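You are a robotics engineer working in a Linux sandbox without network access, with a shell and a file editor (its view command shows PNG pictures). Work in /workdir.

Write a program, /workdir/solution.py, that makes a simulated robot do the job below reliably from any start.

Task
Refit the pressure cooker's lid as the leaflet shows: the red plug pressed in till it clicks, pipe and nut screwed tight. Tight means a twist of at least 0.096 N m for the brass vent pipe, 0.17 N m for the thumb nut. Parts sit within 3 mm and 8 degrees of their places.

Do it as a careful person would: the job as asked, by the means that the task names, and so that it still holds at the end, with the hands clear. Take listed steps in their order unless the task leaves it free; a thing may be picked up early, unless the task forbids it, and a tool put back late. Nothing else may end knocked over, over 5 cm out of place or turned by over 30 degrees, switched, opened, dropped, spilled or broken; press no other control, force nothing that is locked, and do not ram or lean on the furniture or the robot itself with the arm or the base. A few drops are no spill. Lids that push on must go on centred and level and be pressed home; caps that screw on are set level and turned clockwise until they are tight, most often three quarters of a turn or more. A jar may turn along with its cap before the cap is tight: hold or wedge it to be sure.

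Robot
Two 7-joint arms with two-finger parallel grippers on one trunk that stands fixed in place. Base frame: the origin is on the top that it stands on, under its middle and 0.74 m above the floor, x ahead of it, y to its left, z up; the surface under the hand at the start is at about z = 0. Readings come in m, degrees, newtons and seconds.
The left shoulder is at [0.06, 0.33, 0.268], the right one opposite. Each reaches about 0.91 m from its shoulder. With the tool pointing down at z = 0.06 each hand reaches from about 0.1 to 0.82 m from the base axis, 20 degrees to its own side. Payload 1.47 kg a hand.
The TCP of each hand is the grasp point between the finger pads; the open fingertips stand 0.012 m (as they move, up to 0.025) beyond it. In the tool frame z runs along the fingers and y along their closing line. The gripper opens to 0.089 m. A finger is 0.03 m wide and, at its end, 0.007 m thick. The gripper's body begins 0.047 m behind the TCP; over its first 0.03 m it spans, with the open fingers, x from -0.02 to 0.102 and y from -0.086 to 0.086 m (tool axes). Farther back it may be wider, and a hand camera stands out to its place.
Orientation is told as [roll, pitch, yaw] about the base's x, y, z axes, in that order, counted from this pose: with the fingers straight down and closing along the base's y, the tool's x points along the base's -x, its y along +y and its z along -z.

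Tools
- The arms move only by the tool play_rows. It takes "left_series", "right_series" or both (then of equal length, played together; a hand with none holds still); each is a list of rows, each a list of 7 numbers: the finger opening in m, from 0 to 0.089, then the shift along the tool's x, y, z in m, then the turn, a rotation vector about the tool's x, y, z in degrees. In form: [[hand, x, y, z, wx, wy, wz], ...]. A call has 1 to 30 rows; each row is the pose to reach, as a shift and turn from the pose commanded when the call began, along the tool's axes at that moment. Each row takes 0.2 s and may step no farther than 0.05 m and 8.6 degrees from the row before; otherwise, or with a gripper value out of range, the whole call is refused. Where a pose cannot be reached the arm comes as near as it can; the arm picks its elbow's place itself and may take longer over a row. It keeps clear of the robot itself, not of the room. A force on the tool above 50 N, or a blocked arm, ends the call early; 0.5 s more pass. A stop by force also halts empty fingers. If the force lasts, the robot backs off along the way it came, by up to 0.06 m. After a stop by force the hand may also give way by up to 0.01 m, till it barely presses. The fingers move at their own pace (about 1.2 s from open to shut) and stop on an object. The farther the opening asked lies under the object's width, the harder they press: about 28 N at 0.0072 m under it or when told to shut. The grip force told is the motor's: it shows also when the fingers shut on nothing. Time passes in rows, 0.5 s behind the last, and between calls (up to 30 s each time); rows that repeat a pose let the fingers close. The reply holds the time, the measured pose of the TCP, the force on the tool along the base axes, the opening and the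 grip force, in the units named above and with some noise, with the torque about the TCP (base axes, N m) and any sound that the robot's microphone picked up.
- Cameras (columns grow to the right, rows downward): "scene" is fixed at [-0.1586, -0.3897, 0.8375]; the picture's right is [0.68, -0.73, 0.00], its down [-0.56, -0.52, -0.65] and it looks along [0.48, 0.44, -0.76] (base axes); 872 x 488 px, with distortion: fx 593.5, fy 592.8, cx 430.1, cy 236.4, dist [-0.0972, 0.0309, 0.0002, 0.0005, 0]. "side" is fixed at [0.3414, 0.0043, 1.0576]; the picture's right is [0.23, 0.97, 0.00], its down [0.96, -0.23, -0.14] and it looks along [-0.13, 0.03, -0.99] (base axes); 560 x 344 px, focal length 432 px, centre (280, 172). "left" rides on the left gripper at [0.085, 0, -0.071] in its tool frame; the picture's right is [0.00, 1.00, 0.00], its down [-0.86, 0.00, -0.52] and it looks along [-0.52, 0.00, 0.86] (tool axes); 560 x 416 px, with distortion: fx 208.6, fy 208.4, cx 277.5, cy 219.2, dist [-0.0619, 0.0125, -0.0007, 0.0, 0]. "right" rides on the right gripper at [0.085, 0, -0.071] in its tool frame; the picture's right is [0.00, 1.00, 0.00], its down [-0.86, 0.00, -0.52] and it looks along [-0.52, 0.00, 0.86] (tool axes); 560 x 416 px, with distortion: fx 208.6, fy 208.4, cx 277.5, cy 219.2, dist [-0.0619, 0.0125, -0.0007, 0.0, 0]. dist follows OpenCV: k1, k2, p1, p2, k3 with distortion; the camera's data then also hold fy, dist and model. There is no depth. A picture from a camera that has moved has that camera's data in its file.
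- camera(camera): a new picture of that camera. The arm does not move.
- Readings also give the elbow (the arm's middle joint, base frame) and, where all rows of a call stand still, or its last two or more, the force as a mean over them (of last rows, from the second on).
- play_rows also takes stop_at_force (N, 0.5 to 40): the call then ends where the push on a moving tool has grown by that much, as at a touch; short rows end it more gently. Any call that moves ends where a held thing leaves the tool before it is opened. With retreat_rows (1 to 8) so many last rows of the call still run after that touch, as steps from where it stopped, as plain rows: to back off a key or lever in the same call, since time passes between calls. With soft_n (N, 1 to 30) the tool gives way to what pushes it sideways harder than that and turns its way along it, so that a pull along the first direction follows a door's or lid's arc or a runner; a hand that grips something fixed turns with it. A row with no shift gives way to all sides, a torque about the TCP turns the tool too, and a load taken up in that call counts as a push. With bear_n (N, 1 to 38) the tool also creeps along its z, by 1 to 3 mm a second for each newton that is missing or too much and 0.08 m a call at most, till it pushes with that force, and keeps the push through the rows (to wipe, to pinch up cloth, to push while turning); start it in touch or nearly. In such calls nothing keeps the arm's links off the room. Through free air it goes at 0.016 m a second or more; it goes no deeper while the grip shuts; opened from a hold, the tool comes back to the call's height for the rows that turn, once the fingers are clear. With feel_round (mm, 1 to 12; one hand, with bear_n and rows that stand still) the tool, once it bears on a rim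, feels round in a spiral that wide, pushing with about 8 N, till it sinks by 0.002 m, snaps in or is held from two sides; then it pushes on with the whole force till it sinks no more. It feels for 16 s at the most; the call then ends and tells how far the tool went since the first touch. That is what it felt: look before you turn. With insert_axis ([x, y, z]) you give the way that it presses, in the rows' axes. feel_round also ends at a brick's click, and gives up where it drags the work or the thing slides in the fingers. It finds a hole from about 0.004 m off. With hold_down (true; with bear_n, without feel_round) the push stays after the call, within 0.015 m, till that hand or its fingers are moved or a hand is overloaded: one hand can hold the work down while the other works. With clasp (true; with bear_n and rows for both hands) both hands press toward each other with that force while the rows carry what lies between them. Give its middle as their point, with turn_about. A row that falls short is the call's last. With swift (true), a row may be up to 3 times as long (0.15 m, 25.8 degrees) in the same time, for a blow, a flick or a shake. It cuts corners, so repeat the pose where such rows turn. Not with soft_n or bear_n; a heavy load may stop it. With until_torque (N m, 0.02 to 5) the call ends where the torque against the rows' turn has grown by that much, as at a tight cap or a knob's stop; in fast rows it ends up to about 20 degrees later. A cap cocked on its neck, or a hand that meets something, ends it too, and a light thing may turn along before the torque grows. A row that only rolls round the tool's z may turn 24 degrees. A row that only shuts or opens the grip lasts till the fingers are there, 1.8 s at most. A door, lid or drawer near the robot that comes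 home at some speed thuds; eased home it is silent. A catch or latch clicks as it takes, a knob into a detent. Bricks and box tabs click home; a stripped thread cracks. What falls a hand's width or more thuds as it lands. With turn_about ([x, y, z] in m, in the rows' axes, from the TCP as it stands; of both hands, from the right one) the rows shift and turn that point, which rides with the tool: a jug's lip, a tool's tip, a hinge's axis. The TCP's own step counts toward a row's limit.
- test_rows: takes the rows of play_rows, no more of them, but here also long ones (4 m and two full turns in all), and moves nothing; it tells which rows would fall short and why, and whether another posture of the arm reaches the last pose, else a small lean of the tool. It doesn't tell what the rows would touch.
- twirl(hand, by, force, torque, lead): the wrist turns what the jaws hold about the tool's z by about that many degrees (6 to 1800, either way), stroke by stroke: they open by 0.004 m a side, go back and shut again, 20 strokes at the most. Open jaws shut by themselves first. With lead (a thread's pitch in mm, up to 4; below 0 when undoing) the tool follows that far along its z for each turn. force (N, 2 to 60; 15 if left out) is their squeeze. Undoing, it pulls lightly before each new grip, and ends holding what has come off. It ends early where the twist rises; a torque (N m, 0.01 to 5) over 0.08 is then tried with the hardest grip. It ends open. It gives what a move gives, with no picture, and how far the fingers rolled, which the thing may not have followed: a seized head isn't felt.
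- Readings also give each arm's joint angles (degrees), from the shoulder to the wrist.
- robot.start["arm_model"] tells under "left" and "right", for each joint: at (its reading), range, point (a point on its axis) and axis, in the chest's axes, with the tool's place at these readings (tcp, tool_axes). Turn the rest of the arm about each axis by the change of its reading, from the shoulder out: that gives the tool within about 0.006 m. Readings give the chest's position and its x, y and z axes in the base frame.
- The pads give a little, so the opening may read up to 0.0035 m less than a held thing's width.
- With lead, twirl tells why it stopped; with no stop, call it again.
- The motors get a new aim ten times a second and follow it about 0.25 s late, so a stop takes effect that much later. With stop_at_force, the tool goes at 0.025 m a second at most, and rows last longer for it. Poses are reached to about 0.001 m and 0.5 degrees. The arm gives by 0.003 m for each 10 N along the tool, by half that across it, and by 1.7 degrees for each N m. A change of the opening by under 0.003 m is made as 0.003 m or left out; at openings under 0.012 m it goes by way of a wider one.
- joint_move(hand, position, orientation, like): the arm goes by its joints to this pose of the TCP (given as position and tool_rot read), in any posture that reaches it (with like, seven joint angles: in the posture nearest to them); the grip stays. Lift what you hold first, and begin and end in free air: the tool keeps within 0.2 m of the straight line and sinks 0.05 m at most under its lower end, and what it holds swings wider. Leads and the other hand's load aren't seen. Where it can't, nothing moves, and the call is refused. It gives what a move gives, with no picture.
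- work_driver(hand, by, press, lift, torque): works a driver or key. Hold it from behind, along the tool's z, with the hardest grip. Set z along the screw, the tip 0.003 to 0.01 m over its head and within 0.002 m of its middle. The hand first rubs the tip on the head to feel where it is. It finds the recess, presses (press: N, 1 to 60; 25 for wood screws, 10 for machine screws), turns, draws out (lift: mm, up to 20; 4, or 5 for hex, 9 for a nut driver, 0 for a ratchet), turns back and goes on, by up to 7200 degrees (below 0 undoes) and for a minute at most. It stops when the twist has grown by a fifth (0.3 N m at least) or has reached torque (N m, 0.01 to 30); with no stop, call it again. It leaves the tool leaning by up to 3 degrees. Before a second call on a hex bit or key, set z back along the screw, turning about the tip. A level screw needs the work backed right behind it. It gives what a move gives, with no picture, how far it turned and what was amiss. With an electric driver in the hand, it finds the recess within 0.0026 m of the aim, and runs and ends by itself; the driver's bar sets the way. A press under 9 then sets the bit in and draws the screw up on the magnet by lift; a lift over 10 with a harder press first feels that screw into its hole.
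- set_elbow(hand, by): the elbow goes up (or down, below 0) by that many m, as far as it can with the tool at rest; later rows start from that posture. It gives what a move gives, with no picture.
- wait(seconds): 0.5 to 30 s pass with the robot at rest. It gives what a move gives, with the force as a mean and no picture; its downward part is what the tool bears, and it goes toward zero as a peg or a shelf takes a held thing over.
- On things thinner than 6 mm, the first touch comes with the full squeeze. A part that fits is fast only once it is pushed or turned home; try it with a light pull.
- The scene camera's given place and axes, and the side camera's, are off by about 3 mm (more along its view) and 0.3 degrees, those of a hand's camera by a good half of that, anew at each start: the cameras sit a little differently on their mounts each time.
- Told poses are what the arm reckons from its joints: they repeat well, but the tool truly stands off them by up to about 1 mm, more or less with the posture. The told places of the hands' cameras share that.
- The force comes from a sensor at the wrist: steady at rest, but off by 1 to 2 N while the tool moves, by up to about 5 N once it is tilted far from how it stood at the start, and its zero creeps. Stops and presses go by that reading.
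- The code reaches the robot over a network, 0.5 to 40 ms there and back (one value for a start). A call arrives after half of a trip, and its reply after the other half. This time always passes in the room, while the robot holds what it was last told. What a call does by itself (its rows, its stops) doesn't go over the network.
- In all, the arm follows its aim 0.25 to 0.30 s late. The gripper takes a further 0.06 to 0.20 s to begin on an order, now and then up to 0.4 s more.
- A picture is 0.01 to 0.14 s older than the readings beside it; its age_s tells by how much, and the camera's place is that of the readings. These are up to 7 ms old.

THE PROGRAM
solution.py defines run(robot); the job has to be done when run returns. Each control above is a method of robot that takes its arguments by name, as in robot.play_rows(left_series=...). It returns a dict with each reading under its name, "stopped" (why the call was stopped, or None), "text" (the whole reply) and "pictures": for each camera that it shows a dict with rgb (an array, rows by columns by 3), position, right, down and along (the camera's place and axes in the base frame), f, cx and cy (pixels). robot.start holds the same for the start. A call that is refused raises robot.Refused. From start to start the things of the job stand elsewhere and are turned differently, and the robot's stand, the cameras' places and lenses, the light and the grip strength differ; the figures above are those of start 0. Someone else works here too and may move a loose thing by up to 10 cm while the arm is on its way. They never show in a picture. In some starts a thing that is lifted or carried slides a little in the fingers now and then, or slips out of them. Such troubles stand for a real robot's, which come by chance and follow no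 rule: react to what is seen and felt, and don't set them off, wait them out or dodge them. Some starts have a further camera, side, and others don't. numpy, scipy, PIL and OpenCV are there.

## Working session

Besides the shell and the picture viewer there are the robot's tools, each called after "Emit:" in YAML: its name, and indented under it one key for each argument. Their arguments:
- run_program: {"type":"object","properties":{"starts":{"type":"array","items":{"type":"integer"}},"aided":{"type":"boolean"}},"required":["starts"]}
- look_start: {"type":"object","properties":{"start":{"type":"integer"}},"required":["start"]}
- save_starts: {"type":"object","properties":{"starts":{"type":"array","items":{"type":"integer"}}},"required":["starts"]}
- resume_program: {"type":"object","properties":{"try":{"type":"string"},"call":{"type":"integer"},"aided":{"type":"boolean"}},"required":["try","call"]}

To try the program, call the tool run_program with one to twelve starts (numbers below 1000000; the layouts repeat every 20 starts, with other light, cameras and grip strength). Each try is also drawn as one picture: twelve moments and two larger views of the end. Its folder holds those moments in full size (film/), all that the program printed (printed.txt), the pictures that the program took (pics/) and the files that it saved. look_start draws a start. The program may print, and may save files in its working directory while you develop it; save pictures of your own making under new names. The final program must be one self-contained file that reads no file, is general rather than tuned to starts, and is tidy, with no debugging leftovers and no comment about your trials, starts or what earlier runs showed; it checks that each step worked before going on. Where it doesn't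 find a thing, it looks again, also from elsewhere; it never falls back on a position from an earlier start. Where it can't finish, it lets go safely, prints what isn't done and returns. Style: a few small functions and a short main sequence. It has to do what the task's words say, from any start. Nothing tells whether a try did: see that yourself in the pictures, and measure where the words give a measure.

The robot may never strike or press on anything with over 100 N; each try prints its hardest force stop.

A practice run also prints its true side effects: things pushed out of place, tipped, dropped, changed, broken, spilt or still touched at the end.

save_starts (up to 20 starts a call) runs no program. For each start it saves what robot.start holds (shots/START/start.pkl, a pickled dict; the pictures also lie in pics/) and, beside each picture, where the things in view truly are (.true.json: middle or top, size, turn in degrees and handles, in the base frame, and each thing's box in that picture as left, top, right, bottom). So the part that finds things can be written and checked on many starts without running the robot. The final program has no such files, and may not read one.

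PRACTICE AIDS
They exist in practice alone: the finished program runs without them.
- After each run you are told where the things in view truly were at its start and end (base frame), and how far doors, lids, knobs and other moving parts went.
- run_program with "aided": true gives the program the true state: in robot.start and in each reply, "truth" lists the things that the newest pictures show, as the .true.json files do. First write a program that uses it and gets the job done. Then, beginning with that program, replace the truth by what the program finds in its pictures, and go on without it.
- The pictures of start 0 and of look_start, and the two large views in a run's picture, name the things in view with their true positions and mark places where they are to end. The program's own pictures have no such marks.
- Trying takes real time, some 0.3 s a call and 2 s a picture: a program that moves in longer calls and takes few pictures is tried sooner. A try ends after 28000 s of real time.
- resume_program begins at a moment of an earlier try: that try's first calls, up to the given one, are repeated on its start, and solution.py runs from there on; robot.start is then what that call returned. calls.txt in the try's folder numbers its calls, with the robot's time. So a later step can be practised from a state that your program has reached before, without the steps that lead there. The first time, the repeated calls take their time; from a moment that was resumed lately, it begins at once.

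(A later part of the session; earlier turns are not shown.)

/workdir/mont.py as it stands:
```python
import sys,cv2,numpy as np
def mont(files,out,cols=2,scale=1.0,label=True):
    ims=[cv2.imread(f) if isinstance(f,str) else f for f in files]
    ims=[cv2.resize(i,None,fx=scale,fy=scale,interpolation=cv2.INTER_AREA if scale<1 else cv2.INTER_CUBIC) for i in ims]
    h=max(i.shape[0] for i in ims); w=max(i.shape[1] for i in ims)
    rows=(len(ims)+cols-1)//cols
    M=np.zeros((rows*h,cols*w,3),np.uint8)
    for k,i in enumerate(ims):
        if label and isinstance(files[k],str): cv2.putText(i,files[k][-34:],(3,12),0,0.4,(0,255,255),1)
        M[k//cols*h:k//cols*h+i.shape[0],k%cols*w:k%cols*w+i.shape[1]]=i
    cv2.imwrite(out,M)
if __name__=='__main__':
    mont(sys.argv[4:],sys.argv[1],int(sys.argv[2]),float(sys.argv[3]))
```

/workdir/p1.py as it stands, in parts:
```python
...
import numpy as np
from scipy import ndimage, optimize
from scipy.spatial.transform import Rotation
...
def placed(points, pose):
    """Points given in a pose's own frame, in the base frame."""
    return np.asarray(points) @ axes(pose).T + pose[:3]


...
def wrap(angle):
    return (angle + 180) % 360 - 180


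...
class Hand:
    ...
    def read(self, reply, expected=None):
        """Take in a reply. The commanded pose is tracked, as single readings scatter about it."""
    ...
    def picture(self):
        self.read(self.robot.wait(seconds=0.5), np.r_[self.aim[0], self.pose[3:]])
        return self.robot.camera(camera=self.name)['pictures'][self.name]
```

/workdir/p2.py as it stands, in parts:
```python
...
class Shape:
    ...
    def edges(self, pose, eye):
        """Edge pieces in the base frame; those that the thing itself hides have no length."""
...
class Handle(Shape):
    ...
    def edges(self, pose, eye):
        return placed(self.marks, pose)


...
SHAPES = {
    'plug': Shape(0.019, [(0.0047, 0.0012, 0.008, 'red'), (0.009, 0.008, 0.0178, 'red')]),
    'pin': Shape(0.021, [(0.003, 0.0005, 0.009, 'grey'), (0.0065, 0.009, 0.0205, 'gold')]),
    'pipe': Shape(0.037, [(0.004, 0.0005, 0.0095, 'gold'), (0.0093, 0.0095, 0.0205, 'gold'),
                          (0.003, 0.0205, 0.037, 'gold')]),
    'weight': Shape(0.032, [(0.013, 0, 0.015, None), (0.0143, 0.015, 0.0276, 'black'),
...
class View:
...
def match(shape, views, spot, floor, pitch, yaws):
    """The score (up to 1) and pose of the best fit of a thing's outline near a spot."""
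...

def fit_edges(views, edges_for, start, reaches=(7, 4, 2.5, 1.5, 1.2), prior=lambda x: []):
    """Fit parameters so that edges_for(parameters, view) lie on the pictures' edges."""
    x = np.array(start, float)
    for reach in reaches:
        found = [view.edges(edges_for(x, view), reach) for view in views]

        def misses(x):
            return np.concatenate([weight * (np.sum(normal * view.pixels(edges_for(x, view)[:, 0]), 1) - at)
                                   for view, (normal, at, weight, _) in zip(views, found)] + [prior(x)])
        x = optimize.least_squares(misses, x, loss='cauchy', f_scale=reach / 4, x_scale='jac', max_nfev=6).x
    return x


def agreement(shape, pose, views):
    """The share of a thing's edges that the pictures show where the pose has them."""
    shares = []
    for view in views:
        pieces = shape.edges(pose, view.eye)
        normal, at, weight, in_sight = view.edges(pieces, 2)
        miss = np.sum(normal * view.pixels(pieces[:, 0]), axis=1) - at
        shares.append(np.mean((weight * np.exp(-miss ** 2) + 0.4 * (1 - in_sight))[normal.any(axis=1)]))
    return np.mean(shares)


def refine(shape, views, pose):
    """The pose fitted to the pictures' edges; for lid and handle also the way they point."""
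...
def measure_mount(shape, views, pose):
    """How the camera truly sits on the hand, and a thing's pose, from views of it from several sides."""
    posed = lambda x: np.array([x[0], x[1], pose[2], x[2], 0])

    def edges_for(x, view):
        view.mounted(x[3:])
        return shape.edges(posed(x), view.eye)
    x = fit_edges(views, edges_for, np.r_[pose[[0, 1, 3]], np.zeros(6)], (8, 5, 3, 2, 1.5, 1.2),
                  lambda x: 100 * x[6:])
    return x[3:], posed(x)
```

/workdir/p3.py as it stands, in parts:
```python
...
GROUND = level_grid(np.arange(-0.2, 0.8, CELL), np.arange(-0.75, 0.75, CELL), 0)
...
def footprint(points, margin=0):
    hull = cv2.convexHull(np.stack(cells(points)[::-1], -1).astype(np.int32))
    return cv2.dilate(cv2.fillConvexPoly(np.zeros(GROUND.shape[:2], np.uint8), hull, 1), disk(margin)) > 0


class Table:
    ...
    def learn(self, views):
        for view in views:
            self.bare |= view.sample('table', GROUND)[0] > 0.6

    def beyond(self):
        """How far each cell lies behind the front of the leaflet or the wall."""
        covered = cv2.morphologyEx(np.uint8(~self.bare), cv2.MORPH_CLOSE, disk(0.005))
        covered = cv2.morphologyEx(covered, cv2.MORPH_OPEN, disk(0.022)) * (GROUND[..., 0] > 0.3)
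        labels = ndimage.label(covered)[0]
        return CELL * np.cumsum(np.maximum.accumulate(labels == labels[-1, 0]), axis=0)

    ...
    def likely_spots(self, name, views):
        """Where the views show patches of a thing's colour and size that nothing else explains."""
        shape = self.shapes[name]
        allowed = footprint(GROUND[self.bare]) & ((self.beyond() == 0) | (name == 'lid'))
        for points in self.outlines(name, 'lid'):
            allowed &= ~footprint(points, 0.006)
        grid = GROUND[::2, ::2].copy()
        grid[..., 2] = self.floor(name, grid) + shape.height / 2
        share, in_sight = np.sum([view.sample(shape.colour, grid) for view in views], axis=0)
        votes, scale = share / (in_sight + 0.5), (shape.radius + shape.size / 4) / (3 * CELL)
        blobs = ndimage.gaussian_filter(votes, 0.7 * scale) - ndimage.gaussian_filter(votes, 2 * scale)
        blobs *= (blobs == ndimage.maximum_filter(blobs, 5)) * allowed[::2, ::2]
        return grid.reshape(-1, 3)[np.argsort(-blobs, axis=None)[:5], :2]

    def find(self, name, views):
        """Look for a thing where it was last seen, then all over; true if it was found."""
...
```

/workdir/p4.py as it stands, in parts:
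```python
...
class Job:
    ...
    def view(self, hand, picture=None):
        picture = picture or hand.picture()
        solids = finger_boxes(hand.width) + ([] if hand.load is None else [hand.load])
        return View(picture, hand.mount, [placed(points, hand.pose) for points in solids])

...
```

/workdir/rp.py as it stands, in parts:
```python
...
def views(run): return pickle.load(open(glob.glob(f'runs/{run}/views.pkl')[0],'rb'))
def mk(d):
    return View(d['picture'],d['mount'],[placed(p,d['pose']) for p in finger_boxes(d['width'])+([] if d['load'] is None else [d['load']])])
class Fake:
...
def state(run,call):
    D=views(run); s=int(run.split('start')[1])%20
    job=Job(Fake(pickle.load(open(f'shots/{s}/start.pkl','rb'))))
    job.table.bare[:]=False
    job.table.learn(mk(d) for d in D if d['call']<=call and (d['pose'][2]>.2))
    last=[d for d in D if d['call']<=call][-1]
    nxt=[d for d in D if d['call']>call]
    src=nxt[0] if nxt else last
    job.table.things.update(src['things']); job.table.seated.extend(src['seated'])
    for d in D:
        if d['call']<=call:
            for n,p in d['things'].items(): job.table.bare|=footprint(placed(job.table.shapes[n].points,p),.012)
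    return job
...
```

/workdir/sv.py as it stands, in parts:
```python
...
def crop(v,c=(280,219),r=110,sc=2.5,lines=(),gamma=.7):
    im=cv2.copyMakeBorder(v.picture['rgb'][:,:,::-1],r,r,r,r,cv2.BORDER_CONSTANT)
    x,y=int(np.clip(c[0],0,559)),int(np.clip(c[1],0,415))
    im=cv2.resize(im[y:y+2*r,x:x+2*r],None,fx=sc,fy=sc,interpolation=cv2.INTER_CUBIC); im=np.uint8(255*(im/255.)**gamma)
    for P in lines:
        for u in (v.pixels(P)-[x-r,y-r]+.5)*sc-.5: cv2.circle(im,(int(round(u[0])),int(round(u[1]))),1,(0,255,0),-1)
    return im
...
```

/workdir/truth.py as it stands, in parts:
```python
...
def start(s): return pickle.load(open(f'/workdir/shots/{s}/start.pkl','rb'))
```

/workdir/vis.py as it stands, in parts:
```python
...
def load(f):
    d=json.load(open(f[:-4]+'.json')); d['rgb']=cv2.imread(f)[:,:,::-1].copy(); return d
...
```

View /workdir/v/a.png

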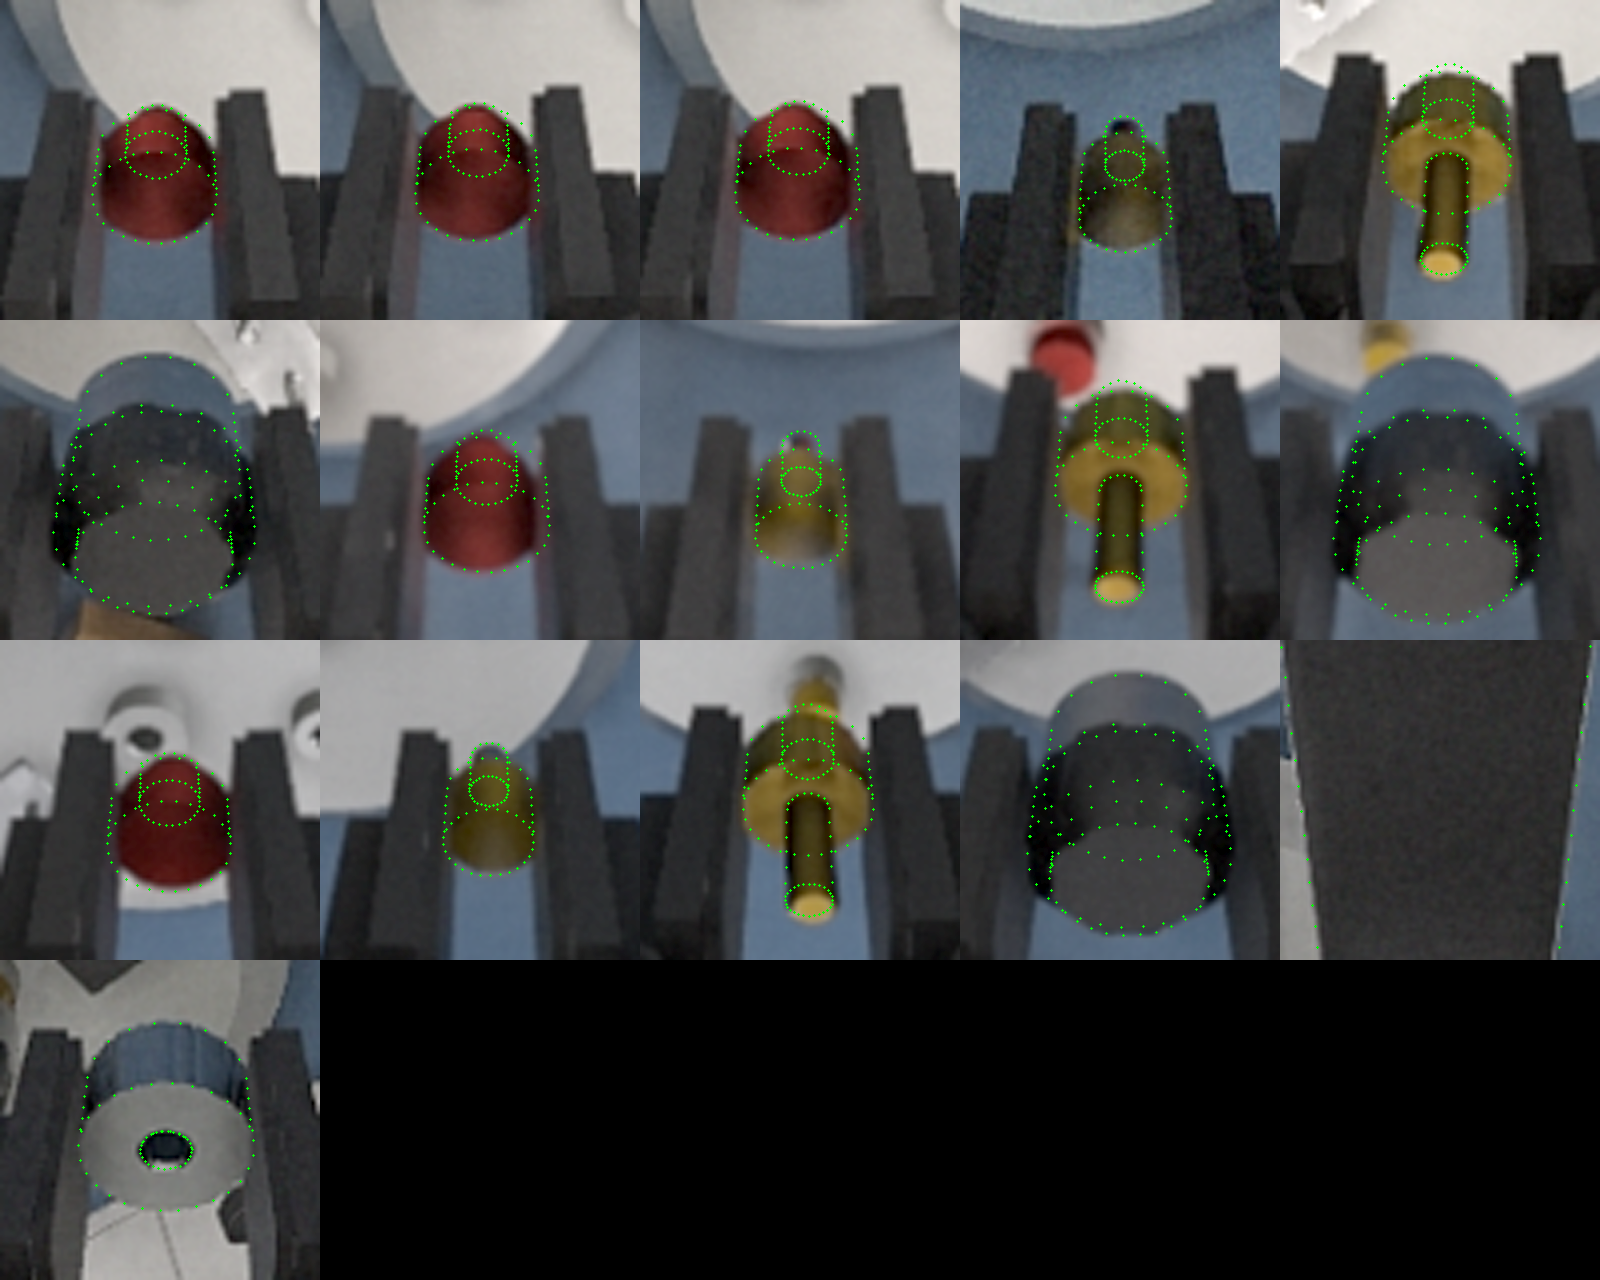

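```bash
cd /workdir && cat > t22.py <<'EOF'
"""hover views: measure target near its true place"""
from rp import *
import time
runs=[r.split('/')[1] for r in sorted(glob.glob('runs/*/views.pkl')) if any(a in r for a in sys.argv[1:])]
for run in runs:
  for d in views(run):
    if d['load'] is None and d['pose'][2]<.14 and d['truth']:
        tip=placed([0,0,-.1],d['pose'])
        c=[(np.linalg.norm(np.array(t['centre'])-tip),n) for n,t in d['truth'].items() if n in SHAPES and n not in d['seated']]
        if not c or min(c)[0]>.06: continue
        n=min(c)[1]; t=d['truth'][n]; v=mk(d); sh=SHAPES[n]; t0=time.time()
        res=[]
        for pitch,yaws in sh.attitudes:
            s,p=match(sh,[v],np.array(t['centre'][:2])+.002,0,pitch,yaws)
            p=refine(sh,[v],p); res.append((s,agreement(sh,p,[v]),p))
        tot=[.7*s+.3*a for s,a,p in res]; k=int(np.argmax(tot)); p=res[k][2]; ok=(p[4]==90)==(45<t['tilt']<135)
        print(run,d['call'],n,'tilt',t['tilt'],'OK ' if ok else 'BAD',' '.join('%.2f/%.2f'%r[:2] for r in res),'margin %.2f'%(abs(tot[0]-tot[-1])),'err',((p[:2]-t['centre'][:2])*1e3).round(1),'yaw %.0f/%.0f'%(wrap(p[3]),t['yaw']) if p[4] or n=='handle' else '','%.1fs'%(time.time()-t0))
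EOF
python3 t22.py 023 024
```

```text
023_start0 62 plug tilt 0 OK  0.91/0.83 0.89/0.58 margin 0.09 err [-1.3 -1.3]  0.2s
023_start0 97 pin tilt 0 OK  0.87/0.74 0.83/0.61 margin 0.07 err [-1.4 -1.4]  0.3s
023_start0 131 pipe tilt 90 OK  0.78/0.56 0.82/0.67 margin 0.06 err [ 0.6 -0.9] yaw -156/-157 0.3s
023_start0 177 pipe tilt 90 OK  0.73/0.51 0.81/0.69 margin 0.11 err [-2.  -0.7] yaw -4/87 0.3s
023_start0 199 pipe tilt 90 OK  0.75/0.55 0.82/0.58 margin 0.06 err [-1.7 -1.3] yaw 46/136 0.3s
023_start0 221 pipe tilt 0 OK  0.85/0.73 0.75/0.41 margin 0.16 err [ 0.7 -1. ]  0.4s
023_start0 229 pipe tilt 0 OK  0.85/0.68 0.75/0.46 margin 0.13 err [-0.9 -0.9]  0.2s
023_start0 309 weight tilt 0 OK  0.83/0.61 0.75/0.44 margin 0.11 err [-1.3 -0.2]  0.1s
023_start0 356 handle tilt 0 OK  0.90/0.76 margin 0.00 err [-0.5  0.8] yaw 100/101 0.1s
023_start0 384 nut tilt 0 OK  0.89/0.76 0.86/0.42 margin 0.12 err [-0.1  0.4]  0.1s
023_start10 61 plug tilt 0 OK  0.90/0.80 0.88/0.51 margin 0.10 err [-0.1 -1.2]  0.1s
023_start10 92 pin tilt 0 OK  0.86/0.71 0.83/0.48 margin 0.09 err [-1.4 -0.3]  0.1s
023_start4 58 plug tilt 0 OK  0.90/0.80 0.89/0.55 margin 0.09 err [ 1.3 -0.1]  0.1s
023_start4 105 plug tilt 90 OK  0.85/0.69 0.89/0.70 margin 0.03 err [1.  0.4] yaw -92/-3 0.1s
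023_start4 130 plug tilt 90 OK  0.87/0.48 0.89/0.82 margin 0.12 err [2.  0.4] yaw -96/-6 0.1s
023_start4 153 plug tilt 0 OK  0.90/0.70 0.87/0.54 margin 0.07 err [0.9 0.9]  0.1s
023_start4 161 plug tilt 0 OK  0.90/0.72 0.87/0.53 margin 0.08 err [0.9 0.9]  0.2s
024_start10 61 plug tilt 0 OK  0.90/0.76 0.87/0.52 margin 0.09 err [ 0.7 -2. ]  0.2s
024_start10 96 pin tilt 0 OK  0.86/0.66 0.83/0.58 margin 0.05 err [-1.4 -1.4]  0.1s
024_start10 129 pipe tilt 90 OK  0.73/0.48 0.76/0.64 margin 0.08 err [ 0.6 -2.4] yaw 129/128 0.1s
024_start10 153 pipe tilt 0 OK  0.84/0.61 0.72/0.49 margin 0.12 err [-0.9 -0.9]  0.1s
024_start10 274 weight tilt 0 OK  0.91/0.50 0.88/0.51 margin 0.02 err [ 0.6 -0.7]  0.2s
024_start10 299 weight tilt 0 OK  0.89/0.58 0.84/0.38 margin 0.09 err [-0.2 -1.5]  0.2s
024_start10 344 handle tilt 0 OK  0.90/0.71 margin 0.00 err [-1.  1.] yaw 104/104 0.1s
024_start10 367 nut tilt 0 OK  0.88/0.75 0.85/0.44 margin 0.11 err [-1.7 -0.5]  0.1s
024_start12 84 plug tilt 0 OK  0.89/0.76 0.88/0.55 margin 0.07 err [-0.4 -1.4]  0.1s
024_start12 92 plug tilt 0 OK  0.92/0.75 0.89/0.60 margin 0.07 err [-1.3 -1.3]  0.1s
024_start12 125 pin tilt 0 OK  0.88/0.75 0.78/0.49 margin 0.15 err [-1.4 -0.3]  0.1s
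024_start12 133 pin tilt 0 OK  0.88/0.83 0.85/0.55 margin 0.10 err [-0.3 -0.3]  0.1s
024_start12 142 pin tilt 0 OK  0.89/0.72 0.79/0.47 margin 0.15 err [-1.4 -0.3]  0.1s
024_start12 150 pin tilt 0 OK  0.86/0.81 0.83/0.61 margin 0.09 err [-1.4 -0.3]  0.1s
024_start2 85 plug tilt 0 OK  0.88/0.80 0.87/0.56 margin 0.08 err [ 2.  -0.2]  0.2s
024_start2 117 pin tilt 0 OK  0.82/0.69 0.80/0.56 margin 0.05 err [ 0.9 -0.3]  0.2s
024_start2 144 pipe tilt 90 OK  0.72/0.44 0.82/0.60 margin 0.11 err [ 1.4 -0.2] yaw 46/43 0.1s
024_start2 168 pipe tilt 90 OK  0.74/0.51 0.79/0.59 margin 0.05 err [ 0.8 -0.6] yaw 57/-38 0.1s
024_start2 192 pipe tilt 0 OK  0.82/0.56 0.74/0.48 margin 0.08 err [2.  0.6]  0.1s
024_start2 313 weight tilt 0 BAD 0.83/0.53 0.88/0.50 margin 0.03 err [-0.1  1. ] yaw 150/-131 0.2s
024_start2 337 weight tilt 0 OK  0.87/0.55 0.84/0.46 margin 0.05 err [0.6 0.6]  0.2s
024_start2 389 handle tilt 0 OK  0.91/0.68 margin 0.00 err [ 0.6 -0.1] yaw 29/28 0.2s
024_start2 438 handle tilt 0 OK  0.92/0.67 margin 0.00 err [ 0.3 -0.1] yaw 29/28 0.1s
024_start2 487 handle tilt 0 OK  0.91/0.70 margin 0.00 err [ 1. -0.] yaw 29/28 0.1s
024_start2 536 handle tilt 0 OK  0.91/0.68 margin 0.00 err [1.3 0.3] yaw 29/28 0.1s
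024_start2 584 handle tilt 0 OK  0.92/0.71 margin 0.00 err [1.1 0.1] yaw 29/28 0.1s
024_start3 61 plug tilt 0 OK  0.87/0.70 0.86/0.60 margin 0.04 err [-0.2 -0.2]  0.2s
024_start3 88 plug tilt 0 OK  0.91/0.81 0.88/0.55 margin 0.10 err [0.9 0.9]  0.2s
024_start3 115 plug tilt 0 OK  0.90/0.82 0.88/0.56 margin 0.09 err [1.6 0. ]  0.1s
024_start3 170 pin tilt 0 OK  0.79/0.85 0.76/0.66 margin 0.08 err [ 0.3 -2. ]  0.1s
024_start3 200 pin tilt 0 OK  0.88/0.85 0.86/0.57 margin 0.10 err [-0.  -1.3]  0.1s
024_start3 208 pin tilt 0 OK  0.89/0.92 0.83/0.70 margin 0.11 err [-0.4 -1.3]  0.1s
024_start3 238 pipe tilt 90 OK  0.63/0.37 0.82/0.76 margin 0.25 err [-0.2  1.3] yaw -18/-19 0.1s
024_start3 262 pipe tilt 90 OK  0.75/0.62 0.83/0.71 margin 0.08 err [ 0.2 -0.4] yaw 64/152 0.1s
024_start3 284 pipe tilt 0 OK  0.86/0.69 0.75/0.43 margin 0.16 err [ 2. -0.]  0.1s
024_start3 376 weight tilt 0 OK  0.85/0.55 0.85/0.44 margin 0.04 err [ 0.6 -0.7]  0.1s
024_start3 407 handle tilt 0 OK  0.93/0.70 margin 0.00 err [ 0.6 -0.8] yaw 31/31 0.1s
024_start3 452 handle tilt 0 OK  0.94/0.67 margin 0.00 err [-0.1 -0.4] yaw 31/31 0.1s
024_start3 496 handle tilt 0 OK  0.94/0.68 margin 0.00 err [-0.2 -0.7] yaw 31/31 0.1s
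024_start3 541 handle tilt 0 OK  0.93/0.65 margin 0.00 err [0.2 0.3] yaw 31/30 0.1s
024_start3 585 handle tilt 0 OK  0.94/0.72 margin 0.00 err [ 0.2 -0.8] yaw 30/30 0.1s
024_start4 59 plug tilt 0 OK  0.90/0.82 0.88/0.53 margin 0.10 err [ 1.5 -0.1]  0.1s
024_start4 91 pin tilt 0 OK  0.85/0.84 0.83/0.59 margin 0.09 err [1.3 0.6]  0.1s
024_start5 62 plug tilt 0 OK  0.90/0.75 0.88/0.55 margin 0.08 err [0.9 0.9]  0.1s
024_start5 93 pin tilt 0 OK  0.87/0.87 0.82/0.60 margin 0.11 err [1.4 0.9]  0.1s
024_start5 142 pin tilt 90 OK  0.63/0.56 0.94/0.80 margin 0.28 err [0.1 1.2] yaw -133/138 0.1s
024_start5 167 pin tilt 90 OK  0.76/0.83 0.85/0.71 margin 0.03 err [0.9 1. ] yaw -133/138 0.1s
024_start5 199 pin tilt 90 OK  0.63/0.61 0.93/0.77 margin 0.26 err [-0.2  0.7] yaw -131/138 0.1s
024_start5 220 pin tilt 90 OK  0.73/0.77 0.82/0.70 margin 0.04 err [0.9 1.2] yaw -133/138 0.1s
024_start5 237 pin tilt 90 OK  0.86/0.65 1.00/0.86 margin 0.16 err [ 0.8 -0.9] yaw -132/138 0.1s
024_start5 258 pin tilt 90 OK  0.74/0.62 0.95/0.71 margin 0.18 err [ 0.8 -0.3] yaw -134/142 0.1s
024_start5 272 pin tilt 90 OK  0.74/0.79 0.82/0.75 margin 0.04 err [0.2 0.4] yaw -124/142 0.1s
024_start5 284 pin tilt 90 OK  0.72/0.66 0.93/0.77 margin 0.18 err [-0.3  1.4] yaw -129/142 0.1s
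024_start5 296 pin tilt 90 OK  0.73/0.72 0.80/0.79 margin 0.07 err [0.1 0.4] yaw -127/142 0.1s
024_start5 304 pin tilt 90 OK  0.74/0.62 0.95/0.82 margin 0.20 err [ 0.5 -0.6] yaw -129/142 0.1s
024_start5 319 pin tilt 90 OK  0.72/0.73 0.80/0.75 margin 0.06 err [0.4 0.1] yaw -128/142 0.1s
024_start5 331 pin tilt 90 OK  0.72/0.62 0.93/0.82 margin 0.21 err [0.3 1.7] yaw -129/142 0.1s
024_start5 345 pin tilt 90 OK  0.73/0.75 0.81/0.74 margin 0.05 err [0.2 0.3] yaw -125/142 0.1s
024_start5 353 pin tilt 90 OK  0.73/0.63 0.93/0.80 margin 0.19 err [ 0.4 -0.7] yaw -128/142 0.2s
024_start5 361 pin tilt 90 OK  0.74/0.77 0.81/0.66 margin 0.02 err [0.  0.1] yaw -124/142 0.1s
024_start5 373 pin tilt 90 OK  0.73/0.63 0.93/0.73 margin 0.17 err [-0.3  1.8] yaw -123/142 0.1s
024_start5 387 pin tilt 90 OK  0.73/0.78 0.81/0.66 margin 0.02 err [ 0.6 -0.1] yaw -130/142 0.1s
```

```bash
cd /workdir && python3 - <<'EOF'
s=open('p2.py').read()
a=s.index("def fit_edges("); b=s.index("def agreement(")
s=s[:a]+'''def fit_edges(views, edges_for, start, reaches=(5, 3, 2, 1.5, 1.2), stiffness=0):
    """Fit parameters so that edges_for(parameters, view) lie on the pictures' edges.
    The stiffness holds parameters toward zero."""
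    pixels = lambda x: np.concatenate([view.pixels(edges_for(x, view)[:, 0]) for view in views])
    x = np.array(start, float)
    for reach in reaches:
        normal, at, weight, _ = map(np.concatenate, zip(*(view.edges(edges_for(x, view), reach) for view in views)))
        here, step = pixels(x), 0 * x
        motion = np.stack([(pixels(x + nudge) - here) / 1e-6 for nudge in 1e-6 * np.eye(len(x))], -1)
        slopes, miss = np.einsum('ni,nip->np', normal, motion), at - np.sum(normal * here, axis=1)
        damping = np.diag(1e-5 * np.sum(motion ** 2, axis=(0, 1)) + 1e-6 + stiffness)
        for _ in range(10):
            trusted = slopes.T * weight ** 2 / (1 + (4 * (miss - slopes @ step) / reach) ** 2)
            step = np.linalg.solve(trusted @ slopes + damping, trusted @ miss - stiffness * x)
        x += step
    return x


'''+s[b:]
s=s.replace("""(8, 5, 3, 2, 1.5, 1.2),
                  lambda x: 100 * x[6:])""","""(8, 5, 3, 2, 1.5, 1.2),
                  np.r_[np.zeros(6), np.full(3, 1e4)])""")
open('p2.py','w').write(s)
s=open('p1.py').read()
s=s.replace("from scipy import ndimage, optimize","from scipy import ndimage")
open('p1.py','w').write(s)
EOF
python3 t22.py 023 024 | grep -v handle; cat t16.py
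```

```text
023_start0 62 plug tilt 0 OK  0.91/0.84 0.89/0.57 margin 0.10 err [-1.2 -1.5]  0.1s
023_start0 97 pin tilt 0 OK  0.87/0.91 0.83/0.61 margin 0.12 err [-0.8 -1.2]  0.1s
023_start0 131 pipe tilt 90 OK  0.78/0.57 0.82/0.66 margin 0.05 err [ 0.6 -0.9] yaw -156/-157 0.1s
023_start0 177 pipe tilt 90 OK  0.73/0.59 0.81/0.68 margin 0.08 err [-2.  -0.7] yaw -4/87 0.1s
023_start0 199 pipe tilt 90 OK  0.75/0.64 0.82/0.58 margin 0.03 err [-1.6 -1.4] yaw 46/136 0.1s
023_start0 221 pipe tilt 0 OK  0.85/0.83 0.75/0.43 margin 0.19 err [ 0.2 -1.1]  0.1s
023_start0 229 pipe tilt 0 OK  0.85/0.80 0.75/0.41 margin 0.18 err [-0.1 -1. ]  0.1s
023_start0 309 weight tilt 0 OK  0.83/0.66 0.75/0.41 margin 0.13 err [-0.5 -0.4]  0.1s
023_start0 384 nut tilt 0 OK  0.89/0.90 0.86/0.44 margin 0.16 err [-0.7  0.5]  0.0s
023_start10 61 plug tilt 0 OK  0.90/0.81 0.88/0.50 margin 0.11 err [ 0.2 -1.5]  0.0s
023_start10 92 pin tilt 0 OK  0.86/0.85 0.83/0.52 margin 0.12 err [-0.8 -0.8]  0.1s
023_start4 58 plug tilt 0 OK  0.90/0.86 0.89/0.57 margin 0.10 err [1.6 0.4]  0.0s
023_start4 105 plug tilt 90 OK  0.85/0.66 0.89/0.71 margin 0.04 err [1.  0.4] yaw -92/-3 0.0s
023_start4 130 plug tilt 90 OK  0.87/0.71 0.89/0.81 margin 0.05 err [2.  0.3] yaw -96/-6 0.0s
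023_start4 153 plug tilt 0 OK  0.90/0.82 0.87/0.54 margin 0.10 err [1.8 0.8]  0.1s
023_start4 161 plug tilt 0 OK  0.90/0.82 0.87/0.54 margin 0.10 err [1.8 0.8]  0.1s
024_start10 61 plug tilt 0 OK  0.90/0.79 0.87/0.52 margin 0.10 err [ 0.5 -1.7]  0.1s
024_start10 96 pin tilt 0 OK  0.86/0.90 0.83/0.58 margin 0.12 err [-0.6 -1.1]  0.1s
024_start10 129 pipe tilt 90 OK  0.73/0.59 0.76/0.64 margin 0.04 err [ 0.4 -2.4] yaw 129/128 0.1s
024_start10 153 pipe tilt 0 OK  0.84/0.82 0.72/0.49 margin 0.19 err [ 0.1 -1.3]  0.1s
024_start10 274 weight tilt 0 OK  0.91/0.60 0.88/0.48 margin 0.05 err [-0.3 -1.2]  0.1s
024_start10 299 weight tilt 0 OK  0.89/0.59 0.84/0.40 margin 0.09 err [-0.4 -1.3]  0.1s
024_start10 367 nut tilt 0 OK  0.88/0.81 0.85/0.33 margin 0.17 err [-1.6  0.1]  0.0s
024_start12 84 plug tilt 0 OK  0.89/0.82 0.88/0.57 margin 0.08 err [-0.7 -1.1]  0.1s
024_start12 92 plug tilt 0 OK  0.92/0.84 0.89/0.60 margin 0.10 err [-0.7 -0.8]  0.0s
024_start12 125 pin tilt 0 OK  0.88/0.80 0.78/0.49 margin 0.16 err [-1.1 -0.2]  0.1s
024_start12 133 pin tilt 0 OK  0.88/0.90 0.85/0.54 margin 0.13 err [-0.9 -0.3]  0.1s
024_start12 142 pin tilt 0 OK  0.89/0.76 0.79/0.48 margin 0.16 err [-1.2 -0.5]  0.1s
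024_start12 150 pin tilt 0 OK  0.86/0.89 0.83/0.63 margin 0.10 err [-1.  -0.6]  0.1s
024_start2 85 plug tilt 0 OK  0.88/0.84 0.87/0.55 margin 0.09 err [2.  0.3]  0.0s
024_start2 117 pin tilt 0 OK  0.82/0.78 0.80/0.53 margin 0.09 err [ 1.3 -0.1]  0.1s
024_start2 144 pipe tilt 90 OK  0.72/0.48 0.82/0.58 margin 0.09 err [ 1.3 -0.2] yaw 45/43 0.1s
024_start2 168 pipe tilt 90 OK  0.74/0.61 0.79/0.59 margin 0.02 err [ 0.9 -0.3] yaw 59/-38 0.1s
024_start2 192 pipe tilt 0 OK  0.82/0.74 0.74/0.46 margin 0.14 err [ 2.1 -0.6]  0.1s
024_start2 313 weight tilt 0 BAD 0.83/0.54 0.88/0.50 margin 0.03 err [-0.2  1. ] yaw 151/-131 0.1s
024_start2 337 weight tilt 0 OK  0.87/0.59 0.84/0.46 margin 0.06 err [0.9 0.1]  0.1s
024_start3 61 plug tilt 0 OK  0.87/0.82 0.86/0.58 margin 0.08 err [ 0.7 -0.3]  0.1s
024_start3 88 plug tilt 0 OK  0.91/0.82 0.88/0.56 margin 0.09 err [0.9 0.7]  0.1s
024_start3 115 plug tilt 0 OK  0.90/0.81 0.88/0.56 margin 0.09 err [ 1.5 -0. ]  0.1s
024_start3 170 pin tilt 0 OK  0.79/0.88 0.76/0.65 margin 0.09 err [ 0.2 -1.8]  0.1s
024_start3 200 pin tilt 0 OK  0.88/0.86 0.86/0.57 margin 0.10 err [ 0.  -1.1]  0.1s
024_start3 208 pin tilt 0 OK  0.89/0.93 0.83/0.69 margin 0.11 err [-0.1 -1.3]  0.1s
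024_start3 238 pipe tilt 90 OK  0.63/0.44 0.82/0.75 margin 0.22 err [-0.3  1.2] yaw -18/-19 0.1s
024_start3 262 pipe tilt 90 OK  0.75/0.60 0.83/0.70 margin 0.08 err [ 0.2 -0.3] yaw 64/152 0.1s
024_start3 284 pipe tilt 0 OK  0.86/0.73 0.75/0.46 margin 0.16 err [1.7 0. ]  0.1s
024_start3 376 weight tilt 0 OK  0.85/0.62 0.85/0.44 margin 0.06 err [0.1 0.1]  0.1s
024_start4 59 plug tilt 0 OK  0.90/0.87 0.88/0.54 margin 0.11 err [1.5 0.2]  0.1s
024_start4 91 pin tilt 0 OK  0.85/0.84 0.83/0.59 margin 0.09 err [1.4 0.6]  0.1s
024_start5 62 plug tilt 0 OK  0.90/0.87 0.88/0.55 margin 0.11 err [1.4 1.3]  0.1s
024_start5 93 pin tilt 0 OK  0.87/0.89 0.82/0.60 margin 0.12 err [1.2 1. ]  0.1s
024_start5 142 pin tilt 90 OK  0.63/0.57 0.94/0.81 margin 0.28 err [0.1 1.1] yaw -133/138 0.1s
024_start5 167 pin tilt 90 OK  0.76/0.81 0.85/0.69 margin 0.03 err [0.9 0.9] yaw -134/138 0.1s
024_start5 199 pin tilt 90 OK  0.63/0.59 0.93/0.78 margin 0.27 err [-0.3  0.7] yaw -132/138 0.1s
024_start5 220 pin tilt 90 OK  0.73/0.74 0.82/0.71 margin 0.05 err [0.9 1.2] yaw -133/138 0.1s
024_start5 237 pin tilt 90 OK  0.86/0.64 1.00/0.87 margin 0.17 err [ 0.8 -0.9] yaw -132/138 0.1s
024_start5 258 pin tilt 90 OK  0.74/0.60 0.95/0.82 margin 0.22 err [ 0.1 -0.4] yaw -124/142 0.1s
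024_start5 272 pin tilt 90 OK  0.74/0.82 0.82/0.74 margin 0.03 err [0.6 0.3] yaw -127/142 0.1s
024_start5 284 pin tilt 90 OK  0.72/0.71 0.93/0.78 margin 0.17 err [-0.1  1.9] yaw -127/142 0.1s
024_start5 296 pin tilt 90 OK  0.73/0.74 0.80/0.78 margin 0.06 err [0.1 0.4] yaw -127/142 0.1s
024_start5 304 pin tilt 90 OK  0.74/0.64 0.95/0.82 margin 0.20 err [ 0.5 -0.6] yaw -129/142 0.1s
024_start5 319 pin tilt 90 OK  0.72/0.78 0.80/0.76 margin 0.05 err [0.4 0.1] yaw -128/142 0.1s
024_start5 331 pin tilt 90 OK  0.72/0.58 0.93/0.77 margin 0.21 err [0.2 1.8] yaw -129/142 0.1s
024_start5 345 pin tilt 90 OK  0.73/0.78 0.81/0.64 margin 0.01 err [ 0.9 -0.3] yaw -135/142 0.1s
024_start5 353 pin tilt 90 OK  0.73/0.65 0.93/0.80 margin 0.19 err [ 1.  -0.5] yaw -131/142 0.1s
024_start5 361 pin tilt 90 OK  0.74/0.76 0.81/0.63 margin 0.01 err [0.1 0.2] yaw -124/142 0.1s
024_start5 373 pin tilt 90 OK  0.73/0.61 0.93/0.85 margin 0.21 err [0.2 1.7] yaw -128/142 0.1s
024_start5 387 pin tilt 90 OK  0.73/0.78 0.81/0.65 margin 0.01 err [ 0.6 -0.1] yaw -130/142 0.1s
from sv import *
import time
np.set_printoptions(precision=4,suppress=True)
for d in views('023_start0'):
    if d['load'] is None: continue
    v=mk(d); L=Lid(d['seated']); t=time.time(); p=refine(L,[v],d['things']['lid']); T=d['truth']['lid']
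    print(d['call'],d['seated'][-1:],p,T['centre'],T['yaw'],round(agreement(L,p,[v]),2),round(time.time()-t,1),offset(STUD,v,L.stud(p),np.zeros(5),(.0032,.0032))*1e3, round(agreement(L,refine(L,[v],p+[.03,.02,0,0,0]),[v]),2))
```

```bash
cd /workdir && cat > t23.py <<'EOF'
"""survey groups: find everything from scratch"""
from rp import *
import rp,time
runs=[r.split('/')[1] for r in sorted(glob.glob('runs/*/views.pkl')) if any(a in r for a in sys.argv[1:])]
sc=[]
_m=rp.measure
def m(*a):
    o=_m(*a); sc.append(round(float(o[0]),2)); return o
rp.measure=m
for run in runs:
  D=views(run); G=[]; g=[]
  for d in D[2:]:
    if .21<d['pose'][2]<.265 and d['load'] is None and (not g or abs(g[0]['pose'][2]-d['pose'][2])<.01): g.append(d)
    else: g=[]
    if len(g)==8: G.append(g); g=[]
  for g in G[:3]:
    s=int(run.split('start')[1])%20
    job=Job(Fake(pickle.load(open(f'shots/{s}/start.pkl','rb')))); T=job.table; T.bare[:]=False
    V=[mk(d) for d in g]; T.learn(V); T.seated.extend(g[-1]['seated']); tr={}
    for d in g: tr.update(d['truth'] or {})
    out=[]
    for n in ('lid','plug','pipe','pin','handle','weight','nut'):
        if n in T.seated: continue
        sc.clear(); ok=T.find(n,V); t=tr.get(n); p=T.things.get(n); sc.sort(reverse=True)
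        if not t: out.append(f'{n} ?'); continue
        e=np.linalg.norm(p[:2]-t['centre'][:2])*1e3 if ok else 999
        bad=e>5 or (p[4]==90)!=(45<t['tilt']<135) or (n in('lid','handle') and abs(wrap(p[3]-t['yaw']))>5)
        out.append('%s%s %.0f %.2f/%.2f%s'%('**' if bad else '',n,e,sc[0],sc[1],'' if not bad or not ok else str(p.round(3))))
    print(run,g[-1]['call'],' | '.join(out))
EOF
time python3 t23.py 023 024
```

```text
023_start0 40 lid 2 0.82/0.40 | plug 2 0.76/0.00 | pipe 1 0.67/0.39 | pin 2 0.70/0.00 | handle 2 0.81/0.33 | weight 0 0.69/0.00 | nut 1 0.73/0.58
023_start0 168 lid 2 0.79/0.35 | pipe 2 0.72/0.00 | handle 2 0.81/0.00 | weight 1 0.75/0.00 | nut 1 0.72/0.46
023_start10 39 lid 2 0.81/0.43 | plug 1 0.83/0.00 | pipe 2 0.68/0.42 | pin 2 0.83/0.00 | handle 4 0.77/0.29 | weight 2 0.78/0.35 | nut 3 0.78/0.58
023_start4 40 lid 2 0.76/0.34 | plug 4 0.67/0.00 | pipe 1 0.61/0.40 | pin 3 0.65/0.00 | **handle 8 0.64/0.50[ 0.449 -0.391  0.008 89.682  0.   ] | weight 2 0.68/0.00 | nut 3 0.72/0.51
023_start4 96 lid 1 0.84/0.33 | plug 2 0.74/0.00 | pipe 2 0.61/0.40 | pin 2 0.80/0.00 | handle 1 0.73/0.55 | weight 1 0.68/0.00 | nut 1 0.81/0.49
024_start10 39 lid 2 0.81/0.44 | plug 1 0.82/0.00 | pipe 2 0.69/0.41 | pin 1 0.82/0.00 | handle 4 0.78/0.28 | weight 2 0.78/0.57 | nut 3 0.75/0.58
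024_start12 40 lid 5 0.73/0.36 | **plug 999 0.45/0.00 | **pipe 999 0.43/0.36 | **pin 999 0.43/0.40 | handle 1 0.70/0.00 | weight 3 0.50/0.00 | **nut 583 0.66/0.60[ -0.051   0.435   0.012 244.675  90.   ]
024_start12 66 **lid 5 0.69/0.00[  0.253   0.073   0.013 271.329   0.   ] | **plug 4 0.51/0.00[  0.302   0.269   0.009 197.512  90.   ] | **pipe 5 0.52/0.39[  0.239   0.337   0.009 331.868  90.   ] | **pin 2 0.48/0.00[ 0.338  0.213  0.006 60.387 90.   ] | handle 1 0.67/0.35 | **weight 5 0.51/0.48[ 0.273  0.215  0.014 74.529 90.   ] | nut 2 0.62/0.61
024_start2 40 lid 1 0.74/0.37 | plug 2 0.68/0.00 | pipe 1 0.47/0.39 | pin 1 0.62/0.00 | handle 1 0.81/0.00 | weight 3 0.70/0.00 | nut 1 0.78/0.57
024_start2 67 lid 2 0.79/0.49 | plug 2 0.70/0.00 | pipe 2 0.69/0.44 | pin 1 0.64/0.00 | handle 1 0.83/0.39 | weight 3 0.65/0.58 | nut 1 0.80/0.62
024_start2 425 lid 1 0.79/0.36 | handle 0 0.81/0.00 | nut 1 0.80/0.34
024_start3 40 lid 1 0.77/0.33 | plug 2 0.54/0.00 | pipe 2 0.48/0.38 | **pin 3 0.55/0.00[  0.044  -0.101   0.006 157.585  90.   ] | handle 1 0.72/0.47 | weight 2 0.60/0.29 | **nut 419 0.73/0.73[-0.043 -0.329  0.007  0.     0.   ]
024_start3 443 lid 2 0.82/0.36 | handle 1 0.77/0.00 | nut 2 0.87/0.54
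024_start3 486 lid 2 0.82/0.39 | handle 2 0.77/0.39 | nut 2 0.87/0.56
024_start4 41 lid 2 0.76/0.34 | plug 3 0.69/0.00 | pipe 1 0.62/0.40 | pin 3 0.67/0.00 | handle 2 0.67/0.35 | weight 1 0.68/0.00 | nut 3 0.72/0.52
024_start5 40 lid 1 0.76/0.47 | plug 3 0.68/0.00 | pipe 4 0.62/0.40 | pin 1 0.66/0.00 | handle 3 0.73/0.00 | weight 0 0.64/0.00 | **nut 537 0.67/0.56[ -0.048  -0.428   0.012 115.622  90.   ]
024_start5 132 lid 1 0.81/0.44 | pipe 3 0.72/0.39 | pin 1 0.64/0.00 | handle 3 0.74/0.35 | weight 2 0.78/0.00 | nut 1 0.53/0.43
real	2m30.133s
user	2m30.023s
sys	0m0.644s
```

```bash
cd /workdir && python3 - <<'EOF'
s=open('t23.py').read()
s=s.replace("  for g in G[:3]:","  M={d['hand']:d['mount'] for d in D}\n  for d in D: d['mount']=M[d['hand']]\n  print({k:v is not None for k,v in M.items()})\n  for g in G[:1]:")
open('t23.py','w').write(s)
s=open('p3.py').read()
s=s.replace("allowed = footprint(GROUND[self.bare]) & ((self.beyond() == 0) | (name == 'lid'))","allowed = footprint(GROUND[self.bare]) & (GROUND[..., 0] > 0) & ((self.beyond() == 0) | (name == 'lid'))")
open('p3.py','w').write(s)
EOF
time python3 t23.py 024
```

```text
{'left': True, 'right': True}
024_start10 39 lid 1 0.82/0.43 | plug 1 0.85/0.00 | pipe 2 0.70/0.43 | pin 1 0.84/0.00 | handle 3 0.85/0.00 | weight 1 0.81/0.57 | nut 3 0.71/0.58
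{'left': True, 'right': False}
024_start12 40 lid 1 0.84/0.43 | plug 1 0.86/0.00 | pipe 2 0.73/0.43 | pin 1 0.83/0.00 | handle 1 0.70/0.00 | weight 1 0.74/0.32 | nut 1 0.46/0.28
{'left': True, 'right': True}
024_start2 40 lid 1 0.78/0.36 | plug 2 0.83/0.00 | pipe 2 0.63/0.42 | pin 2 0.78/0.00 | handle 0 0.81/0.70 | weight 2 0.78/0.00 | nut 1 0.80/0.39
{'left': True, 'right': True}
024_start3 40 lid 2 0.87/0.42 | plug 1 0.84/0.00 | pipe 1 0.70/0.38 | pin 1 0.67/0.00 | handle 2 0.77/0.00 | weight 1 0.78/0.00 | nut 2 0.87/0.48
{'left': False, 'right': True}
024_start4 41 lid 1 0.83/0.34 | plug 2 0.73/0.00 | pipe 1 0.62/0.41 | pin 2 0.79/0.00 | handle 1 0.71/0.54 | weight 1 0.68/0.00 | nut 1 0.82/0.34
{'left': True, 'right': True}
024_start5 40 lid 0 0.86/0.47 | plug 2 0.84/0.00 | pipe 3 0.73/0.42 | pin 2 0.81/0.00 | handle 0 0.81/0.32 | weight 2 0.79/0.00 | nut 1 0.66/0.43
real	0m53.017s
user	0m52.800s
sys	0m0.504s
```

```bash
cd /workdir && cat > t24.py <<'EOF'
from rp import *
from sv import crop
o=[]
for run in sys.argv[2:]:
  D=views(run)[2:10]; n=sys.argv[1]
  t=[d['truth'][n] for d in D if n in d['truth']][0]; c=np.array(t['centre'])
  V=sorted([mk(d) for d in D if n in d['truth']],key=lambda v:np.linalg.norm(v.eye[:2]-c[:2]))[:4]
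  for v in (V+V+V+V)[:4]:
    o.append(crop(v,v.pixels(c),20,5,gamma=1))
    k=v.picture['rgb']; v.picture=dict(v.picture,rgb=np.uint8(255*np.dstack([v.masks[SHAPES[n].colour],v.masks['grey']*.5,v.masks['table']])))
    o.append(crop(v,v.pixels(c),20,5,gamma=1))
mont(o,'v/a.png',8)
EOF
python3 t24.py nut 024_start12 024_start5 024_start10 024_start3 023_start0
```

```text
(no output)
```

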